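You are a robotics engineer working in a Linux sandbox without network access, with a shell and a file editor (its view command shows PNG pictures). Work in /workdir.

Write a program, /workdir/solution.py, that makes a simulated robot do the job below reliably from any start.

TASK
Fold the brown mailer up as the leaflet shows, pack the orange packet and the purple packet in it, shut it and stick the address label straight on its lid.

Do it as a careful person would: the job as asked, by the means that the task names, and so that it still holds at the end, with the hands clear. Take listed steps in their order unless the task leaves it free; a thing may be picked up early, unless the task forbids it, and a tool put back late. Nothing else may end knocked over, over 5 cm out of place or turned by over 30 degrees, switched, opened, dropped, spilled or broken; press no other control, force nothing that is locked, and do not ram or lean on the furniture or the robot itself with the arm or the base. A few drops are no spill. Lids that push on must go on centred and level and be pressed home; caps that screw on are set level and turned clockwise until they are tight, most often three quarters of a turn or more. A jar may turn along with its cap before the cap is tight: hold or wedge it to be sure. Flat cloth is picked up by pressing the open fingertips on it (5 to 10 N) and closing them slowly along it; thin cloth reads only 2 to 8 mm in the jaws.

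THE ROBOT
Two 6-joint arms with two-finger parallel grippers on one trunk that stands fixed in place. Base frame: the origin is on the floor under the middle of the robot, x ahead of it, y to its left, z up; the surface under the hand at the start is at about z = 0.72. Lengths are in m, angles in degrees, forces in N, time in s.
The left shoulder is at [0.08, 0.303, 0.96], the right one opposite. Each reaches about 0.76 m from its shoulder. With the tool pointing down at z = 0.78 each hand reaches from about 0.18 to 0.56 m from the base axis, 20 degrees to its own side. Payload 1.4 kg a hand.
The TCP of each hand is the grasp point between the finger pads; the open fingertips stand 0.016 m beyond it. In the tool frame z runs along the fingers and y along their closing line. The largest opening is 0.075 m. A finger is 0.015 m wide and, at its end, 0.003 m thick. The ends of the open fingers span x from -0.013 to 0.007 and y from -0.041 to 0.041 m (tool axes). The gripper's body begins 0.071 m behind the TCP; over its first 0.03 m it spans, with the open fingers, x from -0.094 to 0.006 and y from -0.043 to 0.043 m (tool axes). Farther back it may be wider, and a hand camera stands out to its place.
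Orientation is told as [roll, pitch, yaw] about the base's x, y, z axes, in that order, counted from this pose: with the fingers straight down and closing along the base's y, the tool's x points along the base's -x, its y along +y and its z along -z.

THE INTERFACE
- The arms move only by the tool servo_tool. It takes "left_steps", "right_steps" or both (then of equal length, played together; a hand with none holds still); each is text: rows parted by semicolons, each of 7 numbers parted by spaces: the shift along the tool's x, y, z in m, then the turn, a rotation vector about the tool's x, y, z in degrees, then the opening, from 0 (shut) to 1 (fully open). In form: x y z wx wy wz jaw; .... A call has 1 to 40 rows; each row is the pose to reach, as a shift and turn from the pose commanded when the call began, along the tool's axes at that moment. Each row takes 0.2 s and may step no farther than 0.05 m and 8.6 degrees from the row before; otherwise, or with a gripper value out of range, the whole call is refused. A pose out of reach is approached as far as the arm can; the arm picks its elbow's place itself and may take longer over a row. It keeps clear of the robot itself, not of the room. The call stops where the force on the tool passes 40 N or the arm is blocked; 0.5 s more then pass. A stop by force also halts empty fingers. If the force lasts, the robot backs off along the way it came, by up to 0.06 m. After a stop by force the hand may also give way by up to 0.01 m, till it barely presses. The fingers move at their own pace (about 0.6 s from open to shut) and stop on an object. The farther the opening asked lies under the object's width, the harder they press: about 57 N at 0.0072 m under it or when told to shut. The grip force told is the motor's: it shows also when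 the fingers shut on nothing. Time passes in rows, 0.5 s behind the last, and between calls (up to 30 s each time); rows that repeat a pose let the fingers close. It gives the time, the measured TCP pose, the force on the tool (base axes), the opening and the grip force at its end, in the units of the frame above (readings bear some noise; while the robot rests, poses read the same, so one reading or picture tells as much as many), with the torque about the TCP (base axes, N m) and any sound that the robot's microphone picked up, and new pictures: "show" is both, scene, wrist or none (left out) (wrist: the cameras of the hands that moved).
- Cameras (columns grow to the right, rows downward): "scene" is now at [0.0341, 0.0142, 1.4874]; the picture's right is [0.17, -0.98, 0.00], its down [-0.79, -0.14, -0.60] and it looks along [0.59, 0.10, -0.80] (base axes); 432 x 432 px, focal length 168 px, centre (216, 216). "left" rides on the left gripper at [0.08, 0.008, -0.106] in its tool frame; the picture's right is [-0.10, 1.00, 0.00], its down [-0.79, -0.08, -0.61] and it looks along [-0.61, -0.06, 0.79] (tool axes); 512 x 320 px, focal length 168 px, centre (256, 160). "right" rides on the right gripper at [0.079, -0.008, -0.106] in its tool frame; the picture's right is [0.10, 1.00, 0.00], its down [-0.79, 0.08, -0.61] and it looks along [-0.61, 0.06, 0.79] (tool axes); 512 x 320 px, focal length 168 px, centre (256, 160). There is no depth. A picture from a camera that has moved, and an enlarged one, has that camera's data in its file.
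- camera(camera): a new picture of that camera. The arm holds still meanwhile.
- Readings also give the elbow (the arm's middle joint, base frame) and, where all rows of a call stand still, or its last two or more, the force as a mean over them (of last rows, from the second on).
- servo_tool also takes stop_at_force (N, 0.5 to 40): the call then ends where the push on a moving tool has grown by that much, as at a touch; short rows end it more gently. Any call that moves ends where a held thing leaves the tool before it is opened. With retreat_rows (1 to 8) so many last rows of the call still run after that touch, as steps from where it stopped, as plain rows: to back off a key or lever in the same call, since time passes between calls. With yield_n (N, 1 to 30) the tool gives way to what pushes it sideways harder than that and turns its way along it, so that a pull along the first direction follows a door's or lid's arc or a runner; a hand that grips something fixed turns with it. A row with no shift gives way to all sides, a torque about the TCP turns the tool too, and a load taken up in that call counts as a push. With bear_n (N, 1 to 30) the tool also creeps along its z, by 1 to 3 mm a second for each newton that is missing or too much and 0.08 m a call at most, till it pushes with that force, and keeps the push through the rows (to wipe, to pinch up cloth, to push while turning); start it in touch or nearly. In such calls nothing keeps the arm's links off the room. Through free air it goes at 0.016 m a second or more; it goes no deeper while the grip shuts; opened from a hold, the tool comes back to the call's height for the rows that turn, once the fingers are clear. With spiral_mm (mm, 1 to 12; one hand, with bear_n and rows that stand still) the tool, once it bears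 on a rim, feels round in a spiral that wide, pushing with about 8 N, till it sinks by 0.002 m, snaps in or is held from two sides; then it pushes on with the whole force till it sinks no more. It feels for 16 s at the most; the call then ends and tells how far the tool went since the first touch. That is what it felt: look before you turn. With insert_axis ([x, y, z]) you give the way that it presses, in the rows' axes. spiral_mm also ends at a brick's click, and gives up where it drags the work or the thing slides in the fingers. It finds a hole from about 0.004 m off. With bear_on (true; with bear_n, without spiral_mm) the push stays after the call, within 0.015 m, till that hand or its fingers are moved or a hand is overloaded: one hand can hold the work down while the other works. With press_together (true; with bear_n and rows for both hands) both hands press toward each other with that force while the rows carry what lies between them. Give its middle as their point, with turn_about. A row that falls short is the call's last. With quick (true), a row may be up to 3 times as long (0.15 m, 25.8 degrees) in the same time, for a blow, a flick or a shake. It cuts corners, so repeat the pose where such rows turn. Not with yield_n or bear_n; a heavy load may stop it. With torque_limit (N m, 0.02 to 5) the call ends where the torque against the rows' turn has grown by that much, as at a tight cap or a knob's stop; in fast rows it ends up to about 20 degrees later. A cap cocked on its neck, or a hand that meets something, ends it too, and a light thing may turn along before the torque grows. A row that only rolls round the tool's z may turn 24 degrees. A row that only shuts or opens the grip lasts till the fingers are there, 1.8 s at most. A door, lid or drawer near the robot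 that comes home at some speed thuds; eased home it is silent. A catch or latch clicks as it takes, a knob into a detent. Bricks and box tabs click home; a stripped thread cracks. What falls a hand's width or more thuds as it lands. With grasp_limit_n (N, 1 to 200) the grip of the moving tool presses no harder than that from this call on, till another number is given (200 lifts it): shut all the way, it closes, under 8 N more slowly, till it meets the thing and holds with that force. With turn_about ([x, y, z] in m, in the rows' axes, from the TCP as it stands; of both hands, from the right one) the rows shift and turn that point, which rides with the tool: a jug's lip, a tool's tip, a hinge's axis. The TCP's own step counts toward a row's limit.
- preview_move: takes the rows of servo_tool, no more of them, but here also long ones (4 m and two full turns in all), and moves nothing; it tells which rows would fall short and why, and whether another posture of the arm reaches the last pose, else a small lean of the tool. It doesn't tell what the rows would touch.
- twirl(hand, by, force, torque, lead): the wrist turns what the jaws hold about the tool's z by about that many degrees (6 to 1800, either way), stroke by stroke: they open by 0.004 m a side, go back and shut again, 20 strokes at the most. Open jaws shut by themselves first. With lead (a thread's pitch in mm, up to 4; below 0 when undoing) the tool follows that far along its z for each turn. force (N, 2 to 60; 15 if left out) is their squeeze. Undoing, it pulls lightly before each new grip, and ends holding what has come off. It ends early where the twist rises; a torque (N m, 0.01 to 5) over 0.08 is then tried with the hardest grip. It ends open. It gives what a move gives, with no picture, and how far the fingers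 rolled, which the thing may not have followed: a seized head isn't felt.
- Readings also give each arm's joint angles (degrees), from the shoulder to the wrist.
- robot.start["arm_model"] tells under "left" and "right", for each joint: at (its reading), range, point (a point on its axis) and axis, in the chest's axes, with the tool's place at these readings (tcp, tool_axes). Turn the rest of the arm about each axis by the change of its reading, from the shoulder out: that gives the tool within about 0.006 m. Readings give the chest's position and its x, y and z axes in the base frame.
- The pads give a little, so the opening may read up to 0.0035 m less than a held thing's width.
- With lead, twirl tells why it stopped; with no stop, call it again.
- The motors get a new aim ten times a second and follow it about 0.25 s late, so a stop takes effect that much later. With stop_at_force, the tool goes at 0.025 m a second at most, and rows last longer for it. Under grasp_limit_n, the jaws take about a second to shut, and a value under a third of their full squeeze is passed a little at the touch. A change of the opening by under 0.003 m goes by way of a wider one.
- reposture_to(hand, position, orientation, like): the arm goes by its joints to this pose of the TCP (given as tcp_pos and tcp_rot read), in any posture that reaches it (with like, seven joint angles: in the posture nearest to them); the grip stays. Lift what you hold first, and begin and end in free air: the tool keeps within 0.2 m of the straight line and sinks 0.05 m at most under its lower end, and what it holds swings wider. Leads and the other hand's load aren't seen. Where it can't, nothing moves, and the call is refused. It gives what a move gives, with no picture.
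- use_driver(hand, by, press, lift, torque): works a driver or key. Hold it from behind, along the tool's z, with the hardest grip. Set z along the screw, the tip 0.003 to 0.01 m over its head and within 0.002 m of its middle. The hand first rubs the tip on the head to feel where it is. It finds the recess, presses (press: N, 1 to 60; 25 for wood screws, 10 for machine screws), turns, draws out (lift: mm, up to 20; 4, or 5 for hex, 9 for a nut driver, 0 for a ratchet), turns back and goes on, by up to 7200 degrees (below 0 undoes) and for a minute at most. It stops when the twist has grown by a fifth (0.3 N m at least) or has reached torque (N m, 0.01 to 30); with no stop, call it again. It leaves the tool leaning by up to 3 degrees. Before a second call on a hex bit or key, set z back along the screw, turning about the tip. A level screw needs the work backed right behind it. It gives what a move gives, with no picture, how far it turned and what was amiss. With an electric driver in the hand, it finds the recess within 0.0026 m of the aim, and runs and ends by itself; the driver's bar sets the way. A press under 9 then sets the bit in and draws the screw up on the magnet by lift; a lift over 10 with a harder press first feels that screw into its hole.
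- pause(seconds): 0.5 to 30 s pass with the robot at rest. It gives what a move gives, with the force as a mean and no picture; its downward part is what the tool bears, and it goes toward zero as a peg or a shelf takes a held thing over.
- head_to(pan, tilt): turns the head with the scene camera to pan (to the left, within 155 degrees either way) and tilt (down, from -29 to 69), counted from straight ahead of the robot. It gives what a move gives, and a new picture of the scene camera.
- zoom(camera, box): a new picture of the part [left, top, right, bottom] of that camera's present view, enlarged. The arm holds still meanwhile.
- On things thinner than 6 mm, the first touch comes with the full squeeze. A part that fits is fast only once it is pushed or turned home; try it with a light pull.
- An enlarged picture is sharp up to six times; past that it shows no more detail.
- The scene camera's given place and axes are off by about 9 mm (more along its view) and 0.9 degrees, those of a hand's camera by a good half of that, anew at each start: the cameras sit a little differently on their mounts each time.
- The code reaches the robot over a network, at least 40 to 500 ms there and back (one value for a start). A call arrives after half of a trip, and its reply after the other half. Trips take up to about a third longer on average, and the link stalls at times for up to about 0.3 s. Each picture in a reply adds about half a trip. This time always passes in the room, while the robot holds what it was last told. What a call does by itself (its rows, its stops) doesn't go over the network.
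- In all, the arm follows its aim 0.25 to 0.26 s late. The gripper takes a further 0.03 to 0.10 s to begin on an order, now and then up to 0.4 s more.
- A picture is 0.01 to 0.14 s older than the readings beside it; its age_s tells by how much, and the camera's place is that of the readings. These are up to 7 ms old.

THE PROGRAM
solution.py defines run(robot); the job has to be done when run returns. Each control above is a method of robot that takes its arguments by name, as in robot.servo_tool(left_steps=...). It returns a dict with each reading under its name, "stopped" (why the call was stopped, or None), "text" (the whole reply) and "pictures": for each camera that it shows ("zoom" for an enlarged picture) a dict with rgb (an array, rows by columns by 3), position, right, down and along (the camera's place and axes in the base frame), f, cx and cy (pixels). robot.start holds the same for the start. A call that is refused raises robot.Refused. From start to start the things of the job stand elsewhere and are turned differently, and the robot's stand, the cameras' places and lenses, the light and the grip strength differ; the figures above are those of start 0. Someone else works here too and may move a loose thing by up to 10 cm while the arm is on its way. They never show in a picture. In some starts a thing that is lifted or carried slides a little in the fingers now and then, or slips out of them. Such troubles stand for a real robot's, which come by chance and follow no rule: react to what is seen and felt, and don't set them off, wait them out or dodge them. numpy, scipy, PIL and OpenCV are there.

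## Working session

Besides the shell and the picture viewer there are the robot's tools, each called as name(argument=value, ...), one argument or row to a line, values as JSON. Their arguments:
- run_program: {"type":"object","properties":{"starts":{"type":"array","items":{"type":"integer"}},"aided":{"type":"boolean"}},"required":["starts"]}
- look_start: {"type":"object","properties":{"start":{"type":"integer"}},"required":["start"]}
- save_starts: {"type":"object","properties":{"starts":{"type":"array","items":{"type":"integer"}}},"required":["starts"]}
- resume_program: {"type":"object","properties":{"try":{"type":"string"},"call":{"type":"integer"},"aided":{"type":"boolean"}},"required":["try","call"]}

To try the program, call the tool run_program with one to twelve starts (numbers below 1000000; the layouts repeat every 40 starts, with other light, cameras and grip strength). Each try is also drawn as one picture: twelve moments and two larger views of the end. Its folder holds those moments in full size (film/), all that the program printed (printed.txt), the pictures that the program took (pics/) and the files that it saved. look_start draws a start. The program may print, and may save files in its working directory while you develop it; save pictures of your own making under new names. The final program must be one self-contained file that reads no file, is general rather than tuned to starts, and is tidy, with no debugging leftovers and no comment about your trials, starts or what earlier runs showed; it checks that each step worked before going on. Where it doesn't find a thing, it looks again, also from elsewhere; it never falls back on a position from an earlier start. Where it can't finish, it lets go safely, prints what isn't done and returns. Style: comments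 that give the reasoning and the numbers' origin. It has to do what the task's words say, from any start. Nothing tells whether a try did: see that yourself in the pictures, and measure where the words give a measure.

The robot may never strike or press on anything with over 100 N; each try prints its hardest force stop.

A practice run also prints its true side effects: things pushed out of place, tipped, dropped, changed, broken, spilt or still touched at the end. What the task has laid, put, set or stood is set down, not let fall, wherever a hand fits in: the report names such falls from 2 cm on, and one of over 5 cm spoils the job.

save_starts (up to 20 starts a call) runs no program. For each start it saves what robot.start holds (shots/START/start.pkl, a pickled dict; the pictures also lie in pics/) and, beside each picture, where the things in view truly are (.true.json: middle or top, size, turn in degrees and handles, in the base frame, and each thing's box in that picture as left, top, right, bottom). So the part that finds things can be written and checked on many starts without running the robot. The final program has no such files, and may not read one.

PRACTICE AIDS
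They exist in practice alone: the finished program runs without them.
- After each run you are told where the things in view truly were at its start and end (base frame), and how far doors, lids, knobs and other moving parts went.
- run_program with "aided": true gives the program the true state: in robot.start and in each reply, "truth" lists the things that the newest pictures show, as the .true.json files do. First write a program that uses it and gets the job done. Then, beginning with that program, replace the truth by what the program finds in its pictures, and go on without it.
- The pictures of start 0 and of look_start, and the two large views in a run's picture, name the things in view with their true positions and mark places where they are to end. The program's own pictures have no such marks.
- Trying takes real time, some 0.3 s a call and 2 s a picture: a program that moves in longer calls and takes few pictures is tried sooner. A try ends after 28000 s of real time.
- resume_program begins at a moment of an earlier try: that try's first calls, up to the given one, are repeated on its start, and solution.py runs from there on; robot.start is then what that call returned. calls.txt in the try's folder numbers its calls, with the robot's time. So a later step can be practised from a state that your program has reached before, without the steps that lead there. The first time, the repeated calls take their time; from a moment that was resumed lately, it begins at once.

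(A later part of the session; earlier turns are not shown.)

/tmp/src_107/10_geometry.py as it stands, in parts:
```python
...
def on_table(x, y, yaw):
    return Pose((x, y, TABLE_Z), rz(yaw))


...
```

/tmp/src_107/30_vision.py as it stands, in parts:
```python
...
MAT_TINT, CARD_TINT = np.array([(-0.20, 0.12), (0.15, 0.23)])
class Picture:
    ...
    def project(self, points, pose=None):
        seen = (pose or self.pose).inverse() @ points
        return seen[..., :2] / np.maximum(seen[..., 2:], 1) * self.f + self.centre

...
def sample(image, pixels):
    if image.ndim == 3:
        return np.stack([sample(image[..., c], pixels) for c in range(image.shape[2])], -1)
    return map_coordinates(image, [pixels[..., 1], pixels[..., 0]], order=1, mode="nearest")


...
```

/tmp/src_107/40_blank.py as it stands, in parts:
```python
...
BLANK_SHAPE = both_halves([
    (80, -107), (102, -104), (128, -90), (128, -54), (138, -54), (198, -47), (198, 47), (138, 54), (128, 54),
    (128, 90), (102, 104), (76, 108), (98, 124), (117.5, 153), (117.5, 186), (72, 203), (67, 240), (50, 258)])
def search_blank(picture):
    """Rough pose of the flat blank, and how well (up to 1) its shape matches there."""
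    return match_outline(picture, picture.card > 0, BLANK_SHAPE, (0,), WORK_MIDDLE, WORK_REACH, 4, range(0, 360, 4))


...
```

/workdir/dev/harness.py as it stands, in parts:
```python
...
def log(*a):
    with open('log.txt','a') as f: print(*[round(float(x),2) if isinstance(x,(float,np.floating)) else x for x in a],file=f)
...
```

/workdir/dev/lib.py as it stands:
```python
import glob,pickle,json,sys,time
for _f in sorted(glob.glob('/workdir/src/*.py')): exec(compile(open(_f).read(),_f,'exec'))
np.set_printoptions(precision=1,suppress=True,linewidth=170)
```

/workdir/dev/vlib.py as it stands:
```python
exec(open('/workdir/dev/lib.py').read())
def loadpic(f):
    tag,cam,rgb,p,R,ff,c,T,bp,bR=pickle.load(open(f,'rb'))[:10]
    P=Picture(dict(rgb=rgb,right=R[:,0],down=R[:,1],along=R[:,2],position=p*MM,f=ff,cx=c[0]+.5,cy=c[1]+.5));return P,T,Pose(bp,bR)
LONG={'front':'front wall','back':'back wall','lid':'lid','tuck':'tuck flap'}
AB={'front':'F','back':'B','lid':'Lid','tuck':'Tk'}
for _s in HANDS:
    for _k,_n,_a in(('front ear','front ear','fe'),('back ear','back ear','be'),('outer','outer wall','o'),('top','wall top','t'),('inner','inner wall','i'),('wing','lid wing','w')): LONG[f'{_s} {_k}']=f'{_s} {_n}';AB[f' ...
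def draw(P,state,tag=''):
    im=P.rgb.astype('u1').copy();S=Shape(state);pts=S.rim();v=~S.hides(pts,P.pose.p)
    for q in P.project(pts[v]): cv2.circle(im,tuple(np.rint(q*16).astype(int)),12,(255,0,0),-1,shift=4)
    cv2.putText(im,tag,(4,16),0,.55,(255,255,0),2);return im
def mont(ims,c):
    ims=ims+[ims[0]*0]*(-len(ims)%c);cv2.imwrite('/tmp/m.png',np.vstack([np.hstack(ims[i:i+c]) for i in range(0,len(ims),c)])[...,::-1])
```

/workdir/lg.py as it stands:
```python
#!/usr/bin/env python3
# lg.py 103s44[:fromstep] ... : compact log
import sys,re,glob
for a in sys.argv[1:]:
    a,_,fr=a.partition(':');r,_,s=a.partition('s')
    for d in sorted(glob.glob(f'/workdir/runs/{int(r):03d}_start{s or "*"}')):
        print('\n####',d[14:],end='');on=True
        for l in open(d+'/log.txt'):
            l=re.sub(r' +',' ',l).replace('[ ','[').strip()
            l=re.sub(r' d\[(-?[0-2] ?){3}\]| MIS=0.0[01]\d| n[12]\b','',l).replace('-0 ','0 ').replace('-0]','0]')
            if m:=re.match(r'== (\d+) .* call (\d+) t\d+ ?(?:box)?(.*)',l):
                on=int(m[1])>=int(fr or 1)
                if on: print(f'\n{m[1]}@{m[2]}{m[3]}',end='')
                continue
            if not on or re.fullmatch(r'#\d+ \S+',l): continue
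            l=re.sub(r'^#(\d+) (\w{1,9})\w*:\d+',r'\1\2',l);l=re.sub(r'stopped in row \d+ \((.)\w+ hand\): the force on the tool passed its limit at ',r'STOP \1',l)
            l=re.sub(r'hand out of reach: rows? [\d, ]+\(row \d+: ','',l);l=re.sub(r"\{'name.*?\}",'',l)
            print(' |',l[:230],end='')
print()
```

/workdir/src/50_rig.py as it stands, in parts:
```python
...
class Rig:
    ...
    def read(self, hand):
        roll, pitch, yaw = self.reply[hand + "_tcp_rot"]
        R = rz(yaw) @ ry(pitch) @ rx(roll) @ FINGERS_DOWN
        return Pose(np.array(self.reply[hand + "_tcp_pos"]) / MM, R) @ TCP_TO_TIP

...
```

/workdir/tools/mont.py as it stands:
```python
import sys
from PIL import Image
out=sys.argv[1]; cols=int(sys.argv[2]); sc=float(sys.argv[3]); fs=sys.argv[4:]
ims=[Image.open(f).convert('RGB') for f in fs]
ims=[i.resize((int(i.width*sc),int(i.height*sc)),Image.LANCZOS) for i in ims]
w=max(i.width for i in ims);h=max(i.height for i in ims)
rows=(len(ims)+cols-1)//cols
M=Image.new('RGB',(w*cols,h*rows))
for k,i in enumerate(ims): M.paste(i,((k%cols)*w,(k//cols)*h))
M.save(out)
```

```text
truly, at the end (base frame, m): brown mailer middle [0.336, 0.074, 0.722], turned -106.0 degrees; orange packet middle [0.314, 0.382, 0.728], turned 107.0 degrees; brown mailer inside top [0.34, 0.073, 0.723], turned -106.0 degrees; purple packet middle [0.389, 0.347, 0.728], turned -126.0 degrees; address label middle [0.292, -0.333, 0.795], turned -57.0 degrees; brown mailer left front ear middle [0.307, 0.189, 0.747], turned to -13.1 degrees (shut 90.0, open 0.0); brown mailer right lid wing middle [0.418, -0.044, 0.811], turned to -11.7 degrees (shut 90.0, open 0.0); brown mailer left wall top middle [0.375, 0.211, 0.722], turned to -0.1 degrees (shut 90.0,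 open 0.0); brown mailer left inner wall middle [0.383, 0.24, 0.722], turned to 0.2 degrees (shut 90.0, open 0.0); brown mailer right inner wall middle [0.289, -0.091, 0.722], turned to 0.3 degrees (shut 90.0, open 0.0); brown mailer right back ear middle [0.372, -0.043, 0.744], turned to -1.2 degrees (shut 90.0, open 0.0); brown mailer left outer wall middle [0.367, 0.181, 0.722], turned to -0.0 degrees (shut 90.0, open 0.0); brown mailer right wall top middle [0.298, -0.062, 0.722], turned to -0.1 degrees (shut 90.0, open 0.0); brown mailer left back ear middle [0.428, 0.155, 0.744], turned to -1.2 degrees (shut 90.0, open 0.0); brown mailer right outer wall middle [0.306, -0.033, 0.722], turned to 0.0 degrees (shut 90.0, open 0.0); brown mailer left lid wing middle [0.464, 0.133, 0.813], turned to 1.2 degrees (shut 90.0, open 0.0)
truly, parts that move: brown mailer right outer wall turns from 90 (shut) to 0 (open) degrees: -0 at the start, -0.1 to 4.3 on the way, 0 at the end; brown mailer right wall top turns from 90 (shut) to 0 (open) degrees: 0 at the start, -0.4 to 0 on the way, -0.1 at the end; brown mailer right inner wall turns from 90 (shut) to 0 (open) degrees: 0 at the start, -0.1 to 0.4 on the way, 0.3 at the end; brown mailer right back ear turns from 90 (shut) to 0 (open) degrees: 0 at the start, -2.4 to 0.8 on the way, -1.2 at the end; brown mailer right front ear turns from 90 (shut) to 0 (open) degrees: -0 at the start, -27.9 to 0.1 on the way, -13.1 at the end; brown mailer left front ear turns from 90 (shut) to 0 (open) degrees: -0 at the start, -27.9 to -0 on the way, -13.1 at the end; brown mailer back wall turns from 90 (shut) to 0 (open) degrees: -0 at the start, -0.1 to 130.5 on the way, 130.5 at the end; brown mailer front wall turns from 90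 (shut) to 0 (open) degrees: 0 at the start, 0 to 146.9 on the way, 86.9 at the end

start 73: the program ran to its end; ended at 585 s after 360 calls; force stops 0; side effects: none; picture: runs/122_start73/film.png
truly, at the start (base frame, m): brown mailer middle [0.355, -0.185, 0.721], turned 34.0 degrees; orange packet middle [0.398, 0.129, 0.728], turned 166.0 degrees; brown mailer inside top [0.353, -0.182, 0.723], turned 34.0 degrees; purple packet middle [0.557, 0.116, 0.728], turned -31.0 degrees; address label middle [0.36, -0.419, 0.795], turned -95.0 degrees; axle cap middle [0.345, 0.484, 0.742], turned 81.0 degrees; paper bobbin middle [0.42, 0.56, 0.777], turned -118.0 degrees; pin cap middle [0.28, 0.485, 0.738], turned -47.0 degrees; bobbin cradle middle [0.365, 0.53, 0.73], turned -90.0 degrees; wooden hub middle [0.29, 0.565, 0.746], turned -118.0 degrees; brown mailer left outer wall middle [0.263, -0.247, 0.721], turned to -0.0 degrees (shut 90.0, open 0.0); brown mailer left front ear middle [0.314, -0.308, 0.721], turned to -0.0 degrees (shut 90.0, open 0.0); brown mailer left wall top middle [0.238, -0.264, 0.721], turned to 0.0 degrees (shut 90.0, open 0.0); brown mailer left inner wall middle [0.212, -0.281, 0.721], turned to 0.0 degrees (shut 90.0, open 0.0); brown mailer front wall middle [0.4, -0.252, 0.721], turned to 0.0 degrees (shut 90.0, open 0.0); brown mailer left back ear middle [0.226, -0.177, 0.721], turned to 0.0 degrees (shut 90.0, open 0.0)
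truly, at the end (base frame, m): brown mailer middle [0.351, 0.163, 0.721], turned -99.0 degrees; orange packet middle [0.606, 0.388, 0.728], turned -168.0 degrees; brown mailer inside top [0.355, 0.162, 0.723], turned -99.0 degrees; purple packet middle [0.671, 0.277, 0.728], turned -23.0 degrees; address label middle [0.36, -0.419, 0.795], turned -95.0 degrees; brown mailer lid middle [0.422, 0.152, 0.826], turned to 1.3 degrees (shut 90.0, open 0.0); brown mailer back wall middle [0.408, 0.154, 0.749], turned to 79.0 degrees (shut 90.0, open 0.0); brown mailer left lid wing middle [0.436, 0.243, 0.826], turned to 1.3 degrees (shut 90.0, open 0.0); brown mailer tuck flap middle [0.434, 0.15, 0.899], turned to 0.2 degrees (shut 90.0, open 0.0); brown mailer front wall middle [0.298, 0.171, 0.749], turned to 86.1 degrees (shut 90.0, open 0.0); brown mailer right lid wing middle [0.411, 0.061, 0.826], turned to -10.2 degrees (shut 90.0, open 0.0); brown mailer left back ear middle [0.424, 0.255, 0.747], turned to -1.1 degrees (shut 90.0, open 0.0); brown mailer right inner wall middle [0.325, -0.007, 0.722], turned to 0.1 degrees (shut 90.0, open 0.0); brown mailer left outer wall middle [0.368, 0.272, 0.722], turned to 0.2 degrees (shut 90.0, open 0.0); brown mailer right back ear middle [0.393, 0.052, 0.747], turned to -1.1 degrees (shut 90.0, open 0.0); brown mailer left front ear middle [0.308, 0.273, 0.747], turned to -12.5 degrees (shut 90.0, open 0.0)
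truly, parts that move: brown mailer left outer wall turns from 90 (shut) to 0 (open) degrees: -0 at the start, -0 to 1.4 on the way, 0.2 at the end; brown mailer left front ear turns from 90 (shut) to 0 (open) degrees: -0 at the start, -27.4 to 0.3 on the way, -12.5 at the end; brown mailer left wall top turns from 90 (shut) to 0 (open) degrees: 0 at the start, -0.3 to 0 on the way, -0.2 at the end; brown mailer left inner wall turns from 90 (shut) to 0 (open) degrees: 0 at the start, 0 to 0.4 on the way, 0.2 at the end; brown mailer front wall turns from 90 (shut) to 0 (open) degrees: 0 at the start, 0 to 146.1 on the way, 86.1 at the end; brown mailer left back ear turns from 90 (shut) to 0 (open) degrees: 0 at the start, -1.1 to 0.4 on the way, -1.1 at the end; brown mailer lid turns from 90 (shut) to 0 (open) degrees: -0 at the start, -0.1 to 10.3 on the way, 1.3 at the end; brown mailer back wall turns from 90 (shut) to 0 (open) degrees: -0 at the start, -0.2 to 131.2 on the way, 79 at the end
```

```bash
cd /workdir; for d in runs/122_*; do echo $d $(grep "^==" $d/log.txt | tail -1) $(grep -E "^EXC|^label" $d/log.txt | cut -c1-100); done; ./lg.py 122s46 | cut -c1-900; ./lg.py 122s54 | cut -c1-600; ./lg.py 122s56:4 | cut -c1-400; cat dev/handmodel.py; cat src/60_calibrate.py
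```

```text
runs/122_start46 == 0 find the things call 0 t0 EXC Failed('the mailer does not lie still') ['survey:bench.box = find_bearings(rig)', 'find_bearings
runs/122_start47 == 5 square the mailer up call 216 t433 box [378 165] -85 EXC Failed('the mailer does not look as it should') ['lay_square:square_up(bench)', 'square_up:bench
runs/122_start50 == 6 turn the right ears in call 267 t402 box [375 51] -87 EXC Failed('the mailer does not look as it should') ['hold_floor:hold_down(bench, hand, Pose((22, 13
runs/122_start51 == 6 turn the right ears in call 166 t308 box [368 85] -87 EXC Failed('the mailer does not look as it should') ['hold_floor:hold_down(bench, hand, Pose((22, 13
runs/122_start53 == 5 square the mailer up call 252 t476 box [373 120] -85 EXC Failed('the mailer does not look as it should') ['lay_square:square_up(bench)', 'square_up:bench
runs/122_start54 == 0 find the things call 0 t0 EXC Failed('the orange packet is not to be seen') ['survey:bench.packets = {colour: find_packet(rig'
runs/122_start55 == 5 square the mailer up call 135 t307 box [383 67] -85 EXC Failed('the mailer does not look as it should') ['lay_square:square_up(bench)', 'square_up:bench
runs/122_start56 == 6 turn the right ears in call 149 t295 box [368 36] -86 EXC Failed('the mailer does not look as it should') ['hold_floor:hold_down(bench, hand, Pose((22, 13
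runs/122_start57 == 5 square the mailer up call 212 t381 box [317 66] -90 EXC Failed('the mailer does not look as it should') ['lay_square:square_up(bench)', 'square_up:bench
runs/122_start73 == 6 turn the right ears in call 356 t580 box [381 142] -86 EXC Failed('the mailer does not look as it should') ['hold_floor:hold_down(bench, hand, Pose((22, 13

#### 122_start46

#### 122_start54

#### 122_start56
4@142 [368 36] -86 | 148raise_bac B=133/130 Rw=-10/-7
5@149 [368 36] -86
6@149 [368 36] -86 | EXC Failed('the mailer does not look as it should') ['hold_floor:hold_down(bench, hand, Pose((22, 13, CAR', 'hold_down:if not bench.has_moved():', 'has_moved:self.look()', 'look:raise Failed("the mailer does not look a']
# offline: point clouds of the hand for clearance checks
from scipy.spatial import cKDTree
def _box(lo,hi,s=11):
    g=np.stack(np.meshgrid(*[np.linspace(a,b,max(2,int((b-a)/s)+1)) for a,b in zip(lo,hi)]),-1).reshape(-1,3)
    return g[((g==lo)|(g==hi)).any(1)]
def _cyl(a,b,r):
    a=np.array(a,float);b=np.array(b,float);d=unit(b-a);u=unit(np.cross(d,(.3,.5,.81)));v=np.cross(d,u)
    return np.array([a+(b-a)*t+r*(u*cos(k)+v*sin(k)) for t in np.linspace(0,1,int(np.linalg.norm(b-a)/16)+2) for k in range(0,360,30)]+[a,b])
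import functools
@functools.cache
def finger_pts(op):
    P=[]
    for z in np.linspace(0,-80,21):
        x1=np.interp(-z,[0,80],[6,8]);x0=np.interp(-z,[0,42,66,80],[-6,-50,-92,-92]);y0=op/2-z*.05;y1=op/2+np.interp(-z,[0,26,60,80],[3.3,8.6,25,30])
        for x in np.linspace(x0,x1,int((x1-x0)/12)+2):
            for y in(y0,y1,-y0,-y1):P.append((x,y,z))
    return np.array(P)
BODY=np.vstack([_box((-94,-43,-100),(6,43,-83)),_cyl((-44,0,-100),(-44,0,-205),30),_box((-94,-15,-122),(-70,15,-100))])
CAM=np.vstack([_box((74,-18,-148),(102,18,-120)),_cyl((-14,0,-137),(80,0,-137),5)])
def arm_parts(h,T,op=0):
    q=inverse(h,T);b=arm_base(h);R=rz(q[0]);e=b+R@(20*X+ry(q[1])@(0,0,264));Rf=R@ry(q[1]+q[2]);w=e+Rf@(245,0,60);Rw=R@ry(q[1]+q[2]+q[3])
    return dict(finger=T@finger_pts(op),body=T@BODY,cam=T@CAM,fore=_cyl(e+Rf@(40,0,55),w,32),w4=Pose(w,Rw)@_cyl((0,-35,0),(0,35,0),30),w5=Pose(w,Rw)@_cyl((74,0,30),(74,0,88),30))
def gap(A,B):
    a,b=np.vstack(list(A.values())),np.vstack(list(B.values()));d,j=cKDTree(a).query(b,distance_upper_bound=70);i=d.argmin()
    if not np.isfinite(d[i]): return (70,)
    nm=lambda P,i:list(P)[np.searchsorted(np.cumsum([len(v) for v in P.values()]),i,'right')]
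    return d[i],nm(A,j[i]),nm(B,i)
# ------------------------------------------------------------- calibration

def calibration_views(hand, blank):
    """Poses over the blank that differ enough in roll and lean to tell the joints' errors apart."""
    toward = blank @ (0, 50, 0) - arm_base(hand)
    ahead = atan2(toward[1], toward[0])
    reach = min(np.hypot(*toward[:2]) - 20, 410)
    spot = arm_base(hand) * (1, 1, 0) + (reach * cos(ahead), reach * sin(ahead), TABLE_Z + 110)
    return [hand_at(spot, ahead + SIDE[hand] * roll, lean, ahead + SIDE[hand] * side)
            for roll, lean, side in ((50, 0, 0), (0, 25, 180), (-55, 0, 0), (-10, 25, -110), (20, 25, 110))]


def calibrate(rig, blank):
    """Find the joints' and hand cameras' errors, with the flat blank as the target."""
    views, shifts = [], {}
    for hand, arm in rig.arms.items():
        pictures, guess = [], blank
        for pose in calibration_views(hand, blank):
            rig.move(40, rest=1, **{hand: (pose, FULL_OPENING)})
            picture = rig.hand_picture(hand)
            pictures.append(picture)
            seen, fitting = camera_from_edges(picture, guess.inverse() @ picture.pose)
            if fitting > 150:
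                guess = picture.pose @ seen.inverse()
                views.append((hand, inverse(hand, rig.read(hand)), seen))
        shifts[hand] = camera_shift_from_fingers(pictures, arm.mount)
        rig.park(hand)

    def unpack(v):
        arms = {hand: (part[:6], Pose(rig.arms[hand].mount.p + part[6:9], turn(part[9:]) @ rig.arms[hand].mount.R))
                for hand, part in zip(HANDS, v[3:].reshape(2, 12))}
        return on_table(*(v[:3] + (*blank.p[:2], blank.yaw))), arms

    def misses(v):
        target, arms = unpack(v)
        out = []
        for hand, q, seen in views:
            miss = (target @ seen).inverse() @ forward(hand, q + arms[hand][0]) @ arms[hand][1]
            out += [miss.p, turn_vector(miss.R) / 0.25]
        for hand, part in zip(HANDS, v[3:].reshape(2, 12)):
            # The fingers fix where the tips lie in the camera's frame, best across its view.
            tips = arms[hand][1].inverse().p - rig.arms[hand].mount.shifted(shifts[hand]).inverse().p
            out += [part[:6] / 1.5, part[9:] / 0.4, tips / (0.3, 0.3, 1.0)]
        return np.concatenate(out)

    fit = least_squares(misses, np.zeros(27), loss="soft_l1", f_scale=2)
    blank, arms = unpack(fit.x)
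    for hand, arm in rig.arms.items():
        arm.offsets, arm.mount = arms[hand]
    return blank


def see_blank(rig):
    """The scene camera's pose in the frame of the flat blank."""
    for attempt in attempts(4, "the flat mailer is not to be seen"):
        rig.aim_head(pan=(0, 0, 20, -20)[attempt])
        blank, _ = search_blank(rig.table_picture())
        picture = rig.close_up(blank @ np.insert(BLANK_SHAPE, 2, 0, 1), 40)
        seen, fitting = camera_from_edges(picture, blank.inverse() @ picture.pose)
        if fitting > 200:
            return blank, seen


def find_bearings(rig):
    """Bring arms and cameras into one frame; returns the blank's pose in it."""
    rig.park(*HANDS)
    blank, seen = see_blank(rig)
    for _ in attempts(3, "the mailer does not lie still"):
        calibrated, earlier = calibrate(rig, blank), blank
        blank, seen = see_blank(rig)
        if np.linalg.norm(blank.p - earlier.p) < 9 and abs(wrap(blank.yaw - earlier.yaw)) < 5:
            rig.head = calibrated @ seen
            return calibrated
```

```bash
cd /workdir && ls runs/122_start46/*.jpg runs/122_start54/*.jpg | sed 's/.*start//' | tr '\n' ' '; cat pic.sh; python3 - <<'E'
import cv2,glob,numpy as np
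f=sorted(glob.glob('runs/122_start46/s*.jpg'))[:4]+sorted(glob.glob('runs/122_start54/s*.jpg'))[:4]
ims=[cv2.resize(cv2.imread(x),(432,432)) for x in f]
cv2.imwrite('/tmp/m.png',np.vstack([np.hstack(ims[:4]),np.hstack(ims[4:8])]))
E
```

```text
46/s0003.jpg 46/s0028.jpg 46/s0053.jpg 46/s0078.jpg 54/s0003.jpg 54/s0028.jpg 54/s0030.jpg 54/s0031.jpg 54/s0032.jpg 54/s0033.jpg 54/s0035.jpg 54/s0036.jpg 54/s0037.jpg 54/s0038.jpg 54/s0039.jpg 54/s0040.jpg 54/s0041.jpg #!/bin/bash
# pic.sh cols scale run:call ...
cd /workdir; c=$1; s=$2; shift; shift; F=""; for a in "$@"; do case $a in *:*) r=${a%:*};; esac; F="$F $(ls runs/$(printf %03d ${r%%s*})_start$([[ $r == *s* ]] && echo ${r#*s} || echo "*")/s$(printf %04d ${a#*:}).jpg)"; done; python3 tools/mont.py /tmp/m.png $c $s $F
```

View /tmp/m.png

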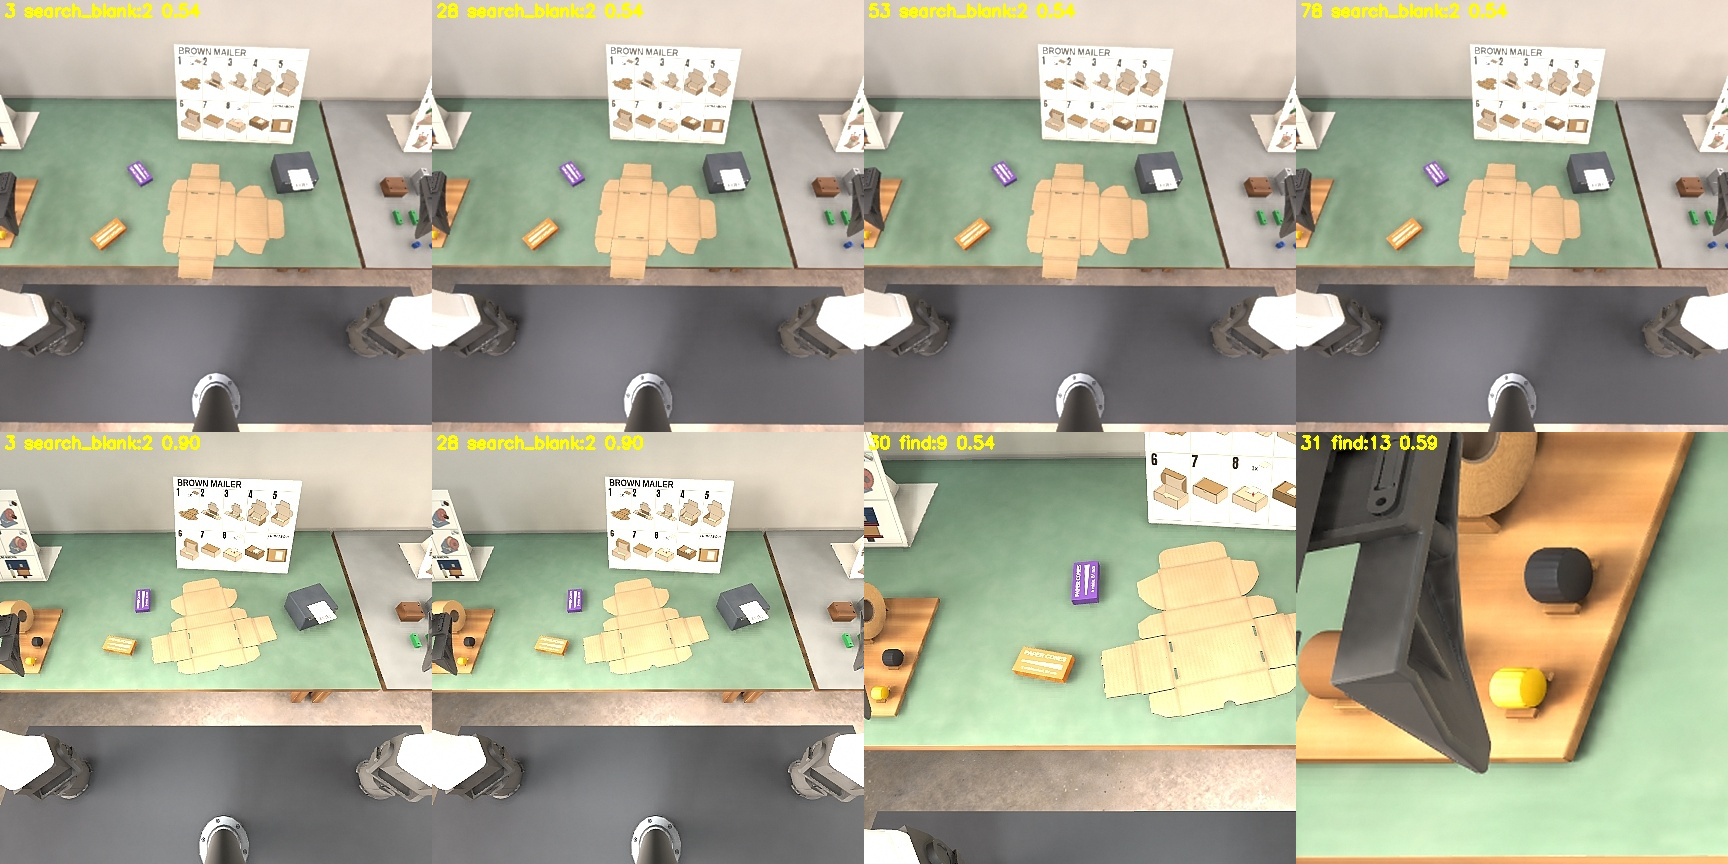

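```bash
cd /workdir && cat src/30_vision.py
```

```text
# ---------------------------------------------------------------- pictures

# Colours as (log red/green, log green/blue). The light's brightness drops out of these, and its
# cast shifts them all alike, so that the mat can serve as the grey card.
MAT_TINT, CARD_TINT = np.array([(-0.20, 0.12), (0.15, 0.23)])


class Picture:
    """A picture with its pinhole camera; `pose` may be replaced by a calibrated one."""

    def __init__(self, data):
        self.rgb = np.asarray(data["rgb"], np.float32)
        axes = np.column_stack([data["right"], data["down"], data["along"]])
        self.pose = Pose(np.array(data["position"]) / MM, Rotation.from_matrix(axes).as_matrix())
        self.f = data["f"]
        self.centre = np.array([data["cx"], data["cy"]]) - 0.5
        self.smooth = gaussian_filter(self.rgb, (0.7, 0.7, 0))
        red, green, _ = np.moveaxis(self.smooth, -1, 0)
        # Card is redder and the mat greener than grey, however bright the light is.
        self.redness = (red - green) / (red + green + 10)

    @cached_property
    def tint(self):
        light = np.log(self.smooth + 4)
        tint = light[..., :2] - light[..., 1:]
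        # The mat is the greenest thing in view; its tint is the peak near the greenest pixels.
        few = tint[self.smooth[..., 1] > 40][::7]
        greenness = few @ (-1, 0.5)
        mat = np.median(few[greenness > np.percentile(greenness, 88)], 0)
        for _ in range(3):
            mat = np.median(few[np.argsort(np.linalg.norm(few - mat, axis=1))[:len(few) // 8]], 0)
        return (tint - mat + MAT_TINT).astype(np.float32)

    @cached_property
    def card(self):
        """1 where there is card, -1 where there is mat, 0 where something else is in the way."""
        way = CARD_TINT - MAT_TINT
        share = (self.tint - MAT_TINT) @ way / (way @ way)
        off = (self.tint - MAT_TINT) @ unit((-way[1], way[0]))
        # Card in full light runs into the top of the red range and turns yellow.
        share[(self.smooth[..., 0] > 250) & (off > -0.085)] = 1
        return (np.clip(4 * share - 2, -1, 1) * (off > -0.085) * (off < 0.17) * (share < 1.8)).astype(np.float32)

    @cached_property
    def amid_card(self):
        return (gaussian_filter(self.card, 2) > 0.8).astype(np.float32)

    @cached_property
    def slopes(self):
        return np.stack(np.gradient(np.log(self.smooth[..., 1] + 4))[::-1], -1)

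    @cached_property
    def fluting(self):
        """Near 1 on the card's cut edges, whose flutes change in brightness in every direction."""
        dx, dy = np.moveaxis(self.slopes, -1, 0)
        xx, xy, yy = (gaussian_filter(product, 1.5) for product in (dx * dx, dx * dy, dy * dy))
        least = np.maximum((xx + yy) / 2 - np.hypot((xx - yy) / 2, xy), 0)
        return least / (least + 0.05 ** 2) * (gaussian_filter(abs(self.card), 3) > 0.6)

    def project(self, points, pose=None):
        seen = (pose or self.pose).inverse() @ points
        return seen[..., :2] / np.maximum(seen[..., 2:], 1) * self.f + self.centre

    def rays(self, pixels):
        flat = (np.asarray(pixels, float) - self.centre) / self.f
        return np.concatenate([flat, np.ones_like(flat[..., :1])], -1) @ self.pose.R.T

    def on_level(self, pixels, z):
        rays = self.rays(pixels)
        return self.pose.p + rays * (z - self.pose.p[2]) / rays[..., 2:]

    def holds(self, pixels, margin=3):
        size = np.array(self.rgb.shape[1::-1])
        return ((pixels >= margin) & (pixels < size - 1 - margin)).all(-1)

    def from_above(self, image, frame, xs, ys, z=0):
        """`image` resampled on a grid in a plane of `frame`; rows follow ys, columns xs."""
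        gx, gy = np.meshgrid(xs, ys)
        pixels = self.project(frame @ np.stack([gx, gy, np.full(gx.shape, z)], -1))
        return cv2.remap(image, pixels.astype(np.float32), None, cv2.INTER_LINEAR)


def sample(image, pixels):
    if image.ndim == 3:
        return np.stack([sample(image[..., c], pixels) for c in range(image.shape[2])], -1)
    return map_coordinates(image, [pixels[..., 1], pixels[..., 0]], order=1, mode="nearest")


def match_outline(picture, likeness, outline, heights, middle, reach, cell, yaws, plane=on_table(0, 0, 0)):
    """The pose, within `reach` of `middle`, in which `likeness` is most above that around the
    outline, and by how much. A solid thing fills its outline at each of its `heights`."""
    half = int((np.linalg.norm(outline, axis=1).max() + 14) / cell)
    xs, ys = (at + cell * np.arange(-half - int(by / cell), half + int(by / cell) + 1) for at, by in zip(middle, reach))
    view = np.min([picture.from_above(likeness.astype(np.float32), plane, xs, ys, z) for z in heights], 0)
    band = np.ones((int(12 / cell) | 1,) * 2)
    view = cv2.morphologyEx(view, cv2.MORPH_CLOSE, band)        # wipes out print
    best = (-np.inf,)
    for yaw in yaws:
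        shape = np.zeros((2 * half + 1,) * 2, np.float32)
        cv2.fillPoly(shape, [np.rint(16 * (outline @ rz(yaw)[:2, :2].T / cell + half)).astype(np.int32)], 1, shift=4)
        ring = cv2.dilate(shape, band, iterations=2) - shape
        contrast = cv2.matchTemplate(view, shape / shape.sum() - ring / ring.sum(), cv2.TM_CCORR)
        _, score, _, (column, row) = cv2.minMaxLoc(contrast)
        best = max(best, (score, xs[column + half], ys[row + half], yaw))
    score, x, y, yaw = best
    return plane @ Pose((x, y, 0), rz(yaw)), score


def points_along(lines, spacing, inset=0.0):
    """Points on polylines, kept `inset` from each corner, and the lines' directions there."""
    points, directions = [], []
    for line in lines:
        for a, b in zip(np.array(line, float), np.array(line[1:], float)):
            length = np.linalg.norm(b - a)
            if length > 2 * inset:
                for s in np.linspace(inset, length - inset, max(2, int(length / spacing))):
                    points.append(a + (b - a) * s / length)
                    directions.append((b - a) / length)
    return np.array(points), np.array(directions)


def edge_in_picture(picture, points, directions, pose=None):
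    """Pixels of points on edges, and the unit normals of those edges in the picture."""
    pixels = picture.project(points, pose)
    along = unit(picture.project(points + 0.1 * directions, pose) - pixels + 1e-12)
    return pixels, np.stack([-along[..., 1], along[..., 0]], -1)


# Outline of one open finger as its hand's camera sees it, in the fingertips' frame.
FINGER_OUTLINE = np.array([(3.2, 50.2, -33.3), (4.2, 46.1, -25.9), (4.8, 40.9, 1.2), (6, 37.5, -1),
                           (-6, 38.1, 1.5), (-32.5, 39.4, -23)])


def camera_shift_from_fingers(pictures, mount):
    """How far a hand's camera sits from its given mount, by where it sees the open fingers."""
    points, directions = points_along([FINGER_OUTLINE, FINGER_OUTLINE * (1, -1, 1)], 1.0, 0.3)
    _, normals = edge_in_picture(pictures[0], points, directions, mount)
    best = np.zeros(3)
    for step, count in ((1.5, 12), (0.5, 4), (0.15, 4)):
        ticks = np.arange(-count, count + 1) * step
        shifts = best + np.stack(np.meshgrid(ticks, ticks, ticks[::2]), -1).reshape(-1, 3) @ mount.R.T
        pixels = pictures[0].project(points - shifts[:, None], mount).astype(np.float32)
        across = (normals * max(step, 1)).astype(np.float32)
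        score = 0
        for picture in pictures:
            one, other = (cv2.remap(picture.smooth, pixels + s * across, None, cv2.INTER_LINEAR)
                          for s in (1, -1))
            score = score + np.sqrt(np.linalg.norm(one - other, axis=-1)).mean(1)
        best = shifts[score.argmax()]
    return best
```

```bash
cd /workdir && cat > /tmp/a.py <<'E'
exec(open('/workdir/dev/vlib.py').read())
import glob
np.set_printoptions(precision=2,suppress=True,linewidth=200)
for f in sorted(glob.glob('/workdir/runs/1[12][1-5]_*/s0003.pkl')):
    P,T,_=loadpic(f);light=np.log(P.smooth+4);raw=light[...,:2]-light[...,1:];mat=(raw-P.tint)[0,0]+MAT_TINT
    def at(n,shape,z):
        t=T[n];p=on_table(t['centre'][0]*1000,t['centre'][1]*1000,t['yaw']);g=np.array([(x,y,z) for x in np.linspace(-shape[0],shape[0],15) for y in np.linspace(-shape[1],shape[1],15)])
        px=P.project(p@g);return sample(P.tint,px),sample(P.smooth,px)
    c,rgb=at('brown mailer',(70,90),3);o,orgb=at('orange packet',(40,22),16);p,_=at('purple packet',(40,22),16)
    print(f[14:25],'mat',mat,'card',np.median(c,0),np.median(rgb,0).round(),'or',o[np.argsort(o[:,1])[-40:]].mean(0),orgb[np.argsort(o[:,1])[-40:]].mean(0).round(),'pu',p[np.argsort(p[:,1])[:40]].mean(0))
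E
python3 /tmp/a.py
```

```text
111_start44 mat [-0.15  0.19] card [0.12 0.22] [214. 180. 134.] or [0.45 0.69] [174. 105.  48.] pu [ 0.29 -0.63]
111_start48 mat [-0.2   0.16] card [0.15 0.22] [222. 189. 145.] or [0.39 0.61] [243. 163.  84.] pu [ 0.25 -0.51]
111_start57 mat [-0.14  0.23] card [0.16 0.24] [177. 141.  98.] or [0.49 0.59] [191. 108.  52.] pu [ 0.3  -0.61]
111_start61 mat [-0.13  0.22] card [0.15 0.22] [212. 170. 122.] or [0.43 0.61] [222. 134.  65.] pu [ 0.26 -0.54]
111_start66 mat [-0.17  0.16] card [0.15 0.21] [226. 189. 146.] or [0.32 0.48] [240. 169.  99.] pu [ 0.17 -0.41]
111_start73 mat [-0.15  0.19] card [0.15 0.23] [198. 160. 117.] or [0.41 0.59] [230. 143.  73.] pu [ 0.29 -0.61]
115_start43 mat [-0.21  0.12] card [0.16 0.23] [207. 178. 140.] or [0.43 0.61] [228. 149.  80.] pu [ 0.25 -0.51]
115_start45 mat [-0.18  0.17] card [0.15 0.22] [243. 206. 158.] or [0.51 0.76] [203. 120.  52.] pu [ 0.26 -0.57]
115_start46 mat [-0.14  0.17] card [0.12 0.23] [254. 213. 160.] or [0.43 0.67] [189. 116.  56.] pu [ 0.28 -0.6 ]
115_start47 mat [-0.18  0.17] card [0.15 0.21] [213. 180. 138.] or [0.38 0.55] [231. 154.  84.] pu [ 0.24 -0.52]
115_start50 mat [-0.12  0.22] card [0.13 0.22] [235. 190. 138.] or [0.2  0.44] [241. 181. 105.] pu [ 0.24 -0.54]
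115_start51 mat [-0.12  0.22] card [0.16 0.22] [204. 160. 115.] or [0.56 0.87] [193. 101.  36.] pu [ 0.4  -0.74]
115_start52 mat [-0.15  0.19] card [0.13 0.22] [227. 190. 141.] or [0.34 0.53] [233. 157.  85.] pu [ 0.19 -0.44]
115_start57 mat [-0.14  0.23] card [0.16 0.24] [177. 141.  98.] or [0.49 0.59] [191. 108.  52.] pu [ 0.3  -0.61]
115_start61 mat [-0.13  0.22] card [0.15 0.22] [212. 170. 122.] or [0.43 0.62] [222. 133.  64.] pu [ 0.25 -0.53]
115_start73 mat [-0.15  0.19] card [0.15 0.23] [199. 160. 118.] or [0.41 0.59] [230. 143.  72.] pu [ 0.29 -0.6 ]
122_start46 mat [-0.14  0.17] card [0.12 0.23] [254. 213. 160.] or [0.43 0.66] [190. 116.  56.] pu [ 0.27 -0.59]
122_start47 mat [-0.18  0.17] card [0.15 0.21] [213. 179. 137.] or [0.38 0.55] [231. 154.  83.] pu [ 0.24 -0.52]
122_start50 mat [-0.12  0.22] card [0.13 0.22] [236. 191. 138.] or [0.19 0.42] [239. 182. 107.] pu [ 0.24 -0.53]
122_start51 mat [-0.12  0.22] card [0.16 0.23] [203. 160. 115.] or [0.57 0.87] [189.  97.  35.] pu [ 0.4  -0.75]
122_start53 mat [-0.17  0.16] card [0.15 0.22] [205. 171. 130.] or [0.33 0.43] [232. 161. 100.] pu [ 0.23 -0.52]
122_start54 mat [-0.15  0.2 ] card [0.   0.22] [254. 240. 178.] or [0.04 0.34] [240. 220. 144.] pu [ 0.22 -0.5 ]
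122_start55 mat [-0.2   0.16] card [0.16 0.22] [204. 174. 134.] or [0.52 0.7 ] [207. 124.  58.] pu [ 0.32 -0.64]
122_start56 mat [-0.22  0.14] card [0.16 0.22] [204. 177. 138.] or [0.43 0.61] [225. 149.  79.] pu [ 0.25 -0.55]
122_start57 mat [-0.14  0.23] card [0.16 0.24] [177. 141.  97.] or [0.49 0.6 ] [191. 108.  51.] pu [ 0.29 -0.61]
122_start73 mat [-0.15  0.19] card [0.15 0.23] [198. 160. 117.] or [0.42 0.59] [229. 142.  71.] pu [ 0.3  -0.61]
```

save_starts(
  starts=[1000,1001,1002,1003,1004,1005,1006,1007,1008,1009,1010,1011,1012,1013,1014,1015,1016,1017,1018,1019],
)

```text
shots/1000: start.pkl, pics/000_scene.true.json, pics/000_right.true.json, pics/000_left.true.json
shots/1001: start.pkl, pics/000_scene.true.json, pics/000_right.true.json, pics/000_left.true.json
shots/1002: start.pkl, pics/000_scene.true.json, pics/000_right.true.json, pics/000_left.true.json
shots/1003: start.pkl, pics/000_scene.true.json, pics/000_right.true.json, pics/000_left.true.json
shots/1004: start.pkl, pics/000_scene.true.json, pics/000_right.true.json, pics/000_left.true.json
shots/1005: start.pkl, pics/000_scene.true.json, pics/000_right.true.json, pics/000_left.true.json
shots/1006: start.pkl, pics/000_scene.true.json, pics/000_right.true.json, pics/000_left.true.json
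shots/1007: start.pkl, pics/000_scene.true.json, pics/000_right.true.json, pics/000_left.true.json
shots/1008: start.pkl, pics/000_scene.true.json, pics/000_right.true.json, pics/000_left.true.json
shots/1009: start.pkl, pics/000_scene.true.json, pics/000_right.true.json, pics/000_left.true.json
shots/1010: start.pkl, pics/000_scene.true.json, pics/000_right.true.json, pics/000_left.true.json
shots/1011: start.pkl, pics/000_scene.true.json, pics/000_right.true.json, pics/000_left.true.json
shots/1012: start.pkl, pics/000_scene.true.json, pics/000_right.true.json, pics/000_left.true.json
shots/1013: start.pkl, pics/000_scene.true.json, pics/000_right.true.json, pics/000_left.true.json
shots/1014: start.pkl, pics/000_scene.true.json, pics/000_right.true.json, pics/000_left.true.json
shots/1015: start.pkl, pics/000_scene.true.json, pics/000_right.true.json, pics/000_left.true.json
shots/1016: start.pkl, pics/000_scene.true.json, pics/000_right.true.json, pics/000_left.true.json
shots/1017: start.pkl, pics/000_scene.true.json, pics/000_right.true.json, pics/000_left.true.json
shots/1018: start.pkl, pics/000_scene.true.json, pics/000_right.true.json, pics/000_left.true.json
shots/1019: start.pkl, pics/000_scene.true.json, pics/000_right.true.json, pics/000_left.true.json
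```

save_starts(
  starts=[1020,1021,1022,1023,1024,1025,1026,1027,1028,1029,1030,1031,1032,1033,1034,1035,1036,1037,1038,1039],
)

```text
shots/1020: start.pkl, pics/000_scene.true.json, pics/000_right.true.json, pics/000_left.true.json
shots/1021: start.pkl, pics/000_scene.true.json, pics/000_right.true.json, pics/000_left.true.json
shots/1022: start.pkl, pics/000_scene.true.json, pics/000_right.true.json, pics/000_left.true.json
shots/1023: start.pkl, pics/000_scene.true.json, pics/000_right.true.json, pics/000_left.true.json
shots/1024: start.pkl, pics/000_scene.true.json, pics/000_right.true.json, pics/000_left.true.json
shots/1025: start.pkl, pics/000_scene.true.json, pics/000_right.true.json, pics/000_left.true.json
shots/1026: start.pkl, pics/000_scene.true.json, pics/000_right.true.json, pics/000_left.true.json
shots/1027: start.pkl, pics/000_scene.true.json, pics/000_right.true.json, pics/000_left.true.json
shots/1028: start.pkl, pics/000_scene.true.json, pics/000_right.true.json, pics/000_left.true.json
shots/1029: start.pkl, pics/000_scene.true.json, pics/000_right.true.json, pics/000_left.true.json
shots/1030: start.pkl, pics/000_scene.true.json, pics/000_right.true.json, pics/000_left.true.json
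shots/1031: start.pkl, pics/000_scene.true.json, pics/000_right.true.json, pics/000_left.true.json
shots/1032: start.pkl, pics/000_scene.true.json, pics/000_right.true.json, pics/000_left.true.json
shots/1033: start.pkl, pics/000_scene.true.json, pics/000_right.true.json, pics/000_left.true.json
shots/1034: start.pkl, pics/000_scene.true.json, pics/000_right.true.json, pics/000_left.true.json
shots/1035: start.pkl, pics/000_scene.true.json, pics/000_right.true.json, pics/000_left.true.json
shots/1036: start.pkl, pics/000_scene.true.json, pics/000_right.true.json, pics/000_left.true.json
shots/1037: start.pkl, pics/000_scene.true.json, pics/000_right.true.json, pics/000_left.true.json
shots/1038: start.pkl, pics/000_scene.true.json, pics/000_right.true.json, pics/000_left.true.json
shots/1039: start.pkl, pics/000_scene.true.json, pics/000_right.true.json, pics/000_left.true.json
```

save_starts(
  starts=[1040,1041,1042,1043,1044,1045,1046,1047,1048,1049,1050,1051,1052,1053,1054,1055,1056,1057,1058,1059],
)

```text
shots/1040: start.pkl, pics/000_scene.true.json, pics/000_right.true.json, pics/000_left.true.json
shots/1041: start.pkl, pics/000_scene.true.json, pics/000_right.true.json, pics/000_left.true.json
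shots/1042: start.pkl, pics/000_scene.true.json, pics/000_right.true.json, pics/000_left.true.json
shots/1043: start.pkl, pics/000_scene.true.json, pics/000_right.true.json, pics/000_left.true.json
shots/1044: start.pkl, pics/000_scene.true.json, pics/000_right.true.json, pics/000_left.true.json
shots/1045: start.pkl, pics/000_scene.true.json, pics/000_right.true.json, pics/000_left.true.json
shots/1046: start.pkl, pics/000_scene.true.json, pics/000_right.true.json, pics/000_left.true.json
shots/1047: start.pkl, pics/000_scene.true.json, pics/000_right.true.json, pics/000_left.true.json
shots/1048: start.pkl, pics/000_scene.true.json, pics/000_right.true.json, pics/000_left.true.json
shots/1049: start.pkl, pics/000_scene.true.json, pics/000_right.true.json, pics/000_left.true.json
shots/1050: start.pkl, pics/000_scene.true.json, pics/000_right.true.json, pics/000_left.true.json
shots/1051: start.pkl, pics/000_scene.true.json, pics/000_right.true.json, pics/000_left.true.json
shots/1052: start.pkl, pics/000_scene.true.json, pics/000_right.true.json, pics/000_left.true.json
shots/1053: start.pkl, pics/000_scene.true.json, pics/000_right.true.json, pics/000_left.true.json
shots/1054: start.pkl, pics/000_scene.true.json, pics/000_right.true.json, pics/000_left.true.json
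shots/1055: start.pkl, pics/000_scene.true.json, pics/000_right.true.json, pics/000_left.true.json
shots/1056: start.pkl, pics/000_scene.true.json, pics/000_right.true.json, pics/000_left.true.json
shots/1057: start.pkl, pics/000_scene.true.json, pics/000_right.true.json, pics/000_left.true.json
shots/1058: start.pkl, pics/000_scene.true.json, pics/000_right.true.json, pics/000_left.true.json
shots/1059: start.pkl, pics/000_scene.true.json, pics/000_right.true.json, pics/000_left.true.json
```

save_starts(
  starts=[1060,1061,1062,1063,1064,1065,1066,1067,1068,1069,1070,1071,1072,1073,1074,1075,1076,1077,1078,1079],
)

```text
shots/1060: start.pkl, pics/000_scene.true.json, pics/000_right.true.json, pics/000_left.true.json
shots/1061: start.pkl, pics/000_scene.true.json, pics/000_right.true.json, pics/000_left.true.json
shots/1062: start.pkl, pics/000_scene.true.json, pics/000_right.true.json, pics/000_left.true.json
shots/1063: start.pkl, pics/000_scene.true.json, pics/000_right.true.json, pics/000_left.true.json
shots/1064: start.pkl, pics/000_scene.true.json, pics/000_right.true.json, pics/000_left.true.json
shots/1065: start.pkl, pics/000_scene.true.json, pics/000_right.true.json, pics/000_left.true.json
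shots/1066: start.pkl, pics/000_scene.true.json, pics/000_right.true.json, pics/000_left.true.json
shots/1067: start.pkl, pics/000_scene.true.json, pics/000_right.true.json, pics/000_left.true.json
shots/1068: start.pkl, pics/000_scene.true.json, pics/000_right.true.json, pics/000_left.true.json
shots/1069: start.pkl, pics/000_scene.true.json, pics/000_right.true.json, pics/000_left.true.json
shots/1070: start.pkl, pics/000_scene.true.json, pics/000_right.true.json, pics/000_left.true.json
shots/1071: start.pkl, pics/000_scene.true.json, pics/000_right.true.json, pics/000_left.true.json
shots/1072: start.pkl, pics/000_scene.true.json, pics/000_right.true.json, pics/000_left.true.json
shots/1073: start.pkl, pics/000_scene.true.json, pics/000_right.true.json, pics/000_left.true.json
shots/1074: start.pkl, pics/000_scene.true.json, pics/000_right.true.json, pics/000_left.true.json
shots/1075: start.pkl, pics/000_scene.true.json, pics/000_right.true.json, pics/000_left.true.json
shots/1076: start.pkl, pics/000_scene.true.json, pics/000_right.true.json, pics/000_left.true.json
shots/1077: start.pkl, pics/000_scene.true.json, pics/000_right.true.json, pics/000_left.true.json
shots/1078: start.pkl, pics/000_scene.true.json, pics/000_right.true.json, pics/000_left.true.json
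shots/1079: start.pkl, pics/000_scene.true.json, pics/000_right.true.json, pics/000_left.true.json
```

```bash
cd /workdir && cat > /tmp/a.py <<'E'
exec(open('/workdir/dev/vlib.py').read())
ims=[]
for f in ('115_start46/s0003','122_start46/s0003','122_start46/s0028','122_start54/s0003'):
    P,T,_=loadpic(f'/workdir/runs/{f}.pkl');p,c=search_blank(P);print(p.p,p.yaw,c)
    im=np.repeat(((P.card+1)*127).astype('u1')[...,None],3,2);cv2.polylines(im,[np.rint(P.project(p@np.insert(BLANK_SHAPE,2,0,1))).astype(int)],True,(255,0,0));ims.append(im)
mont(ims,4)
E
python3 /tmp/a.py
```

```text
[434.  56. 720.] 176.0 0.5394160747528076
[410.  60. 720.] 180.0 0.538876473903656
[434.  56. 720.] 176.0 0.5391767024993896
[458.   8. 720.] -76.00000000000001 0.8983262181282043
```

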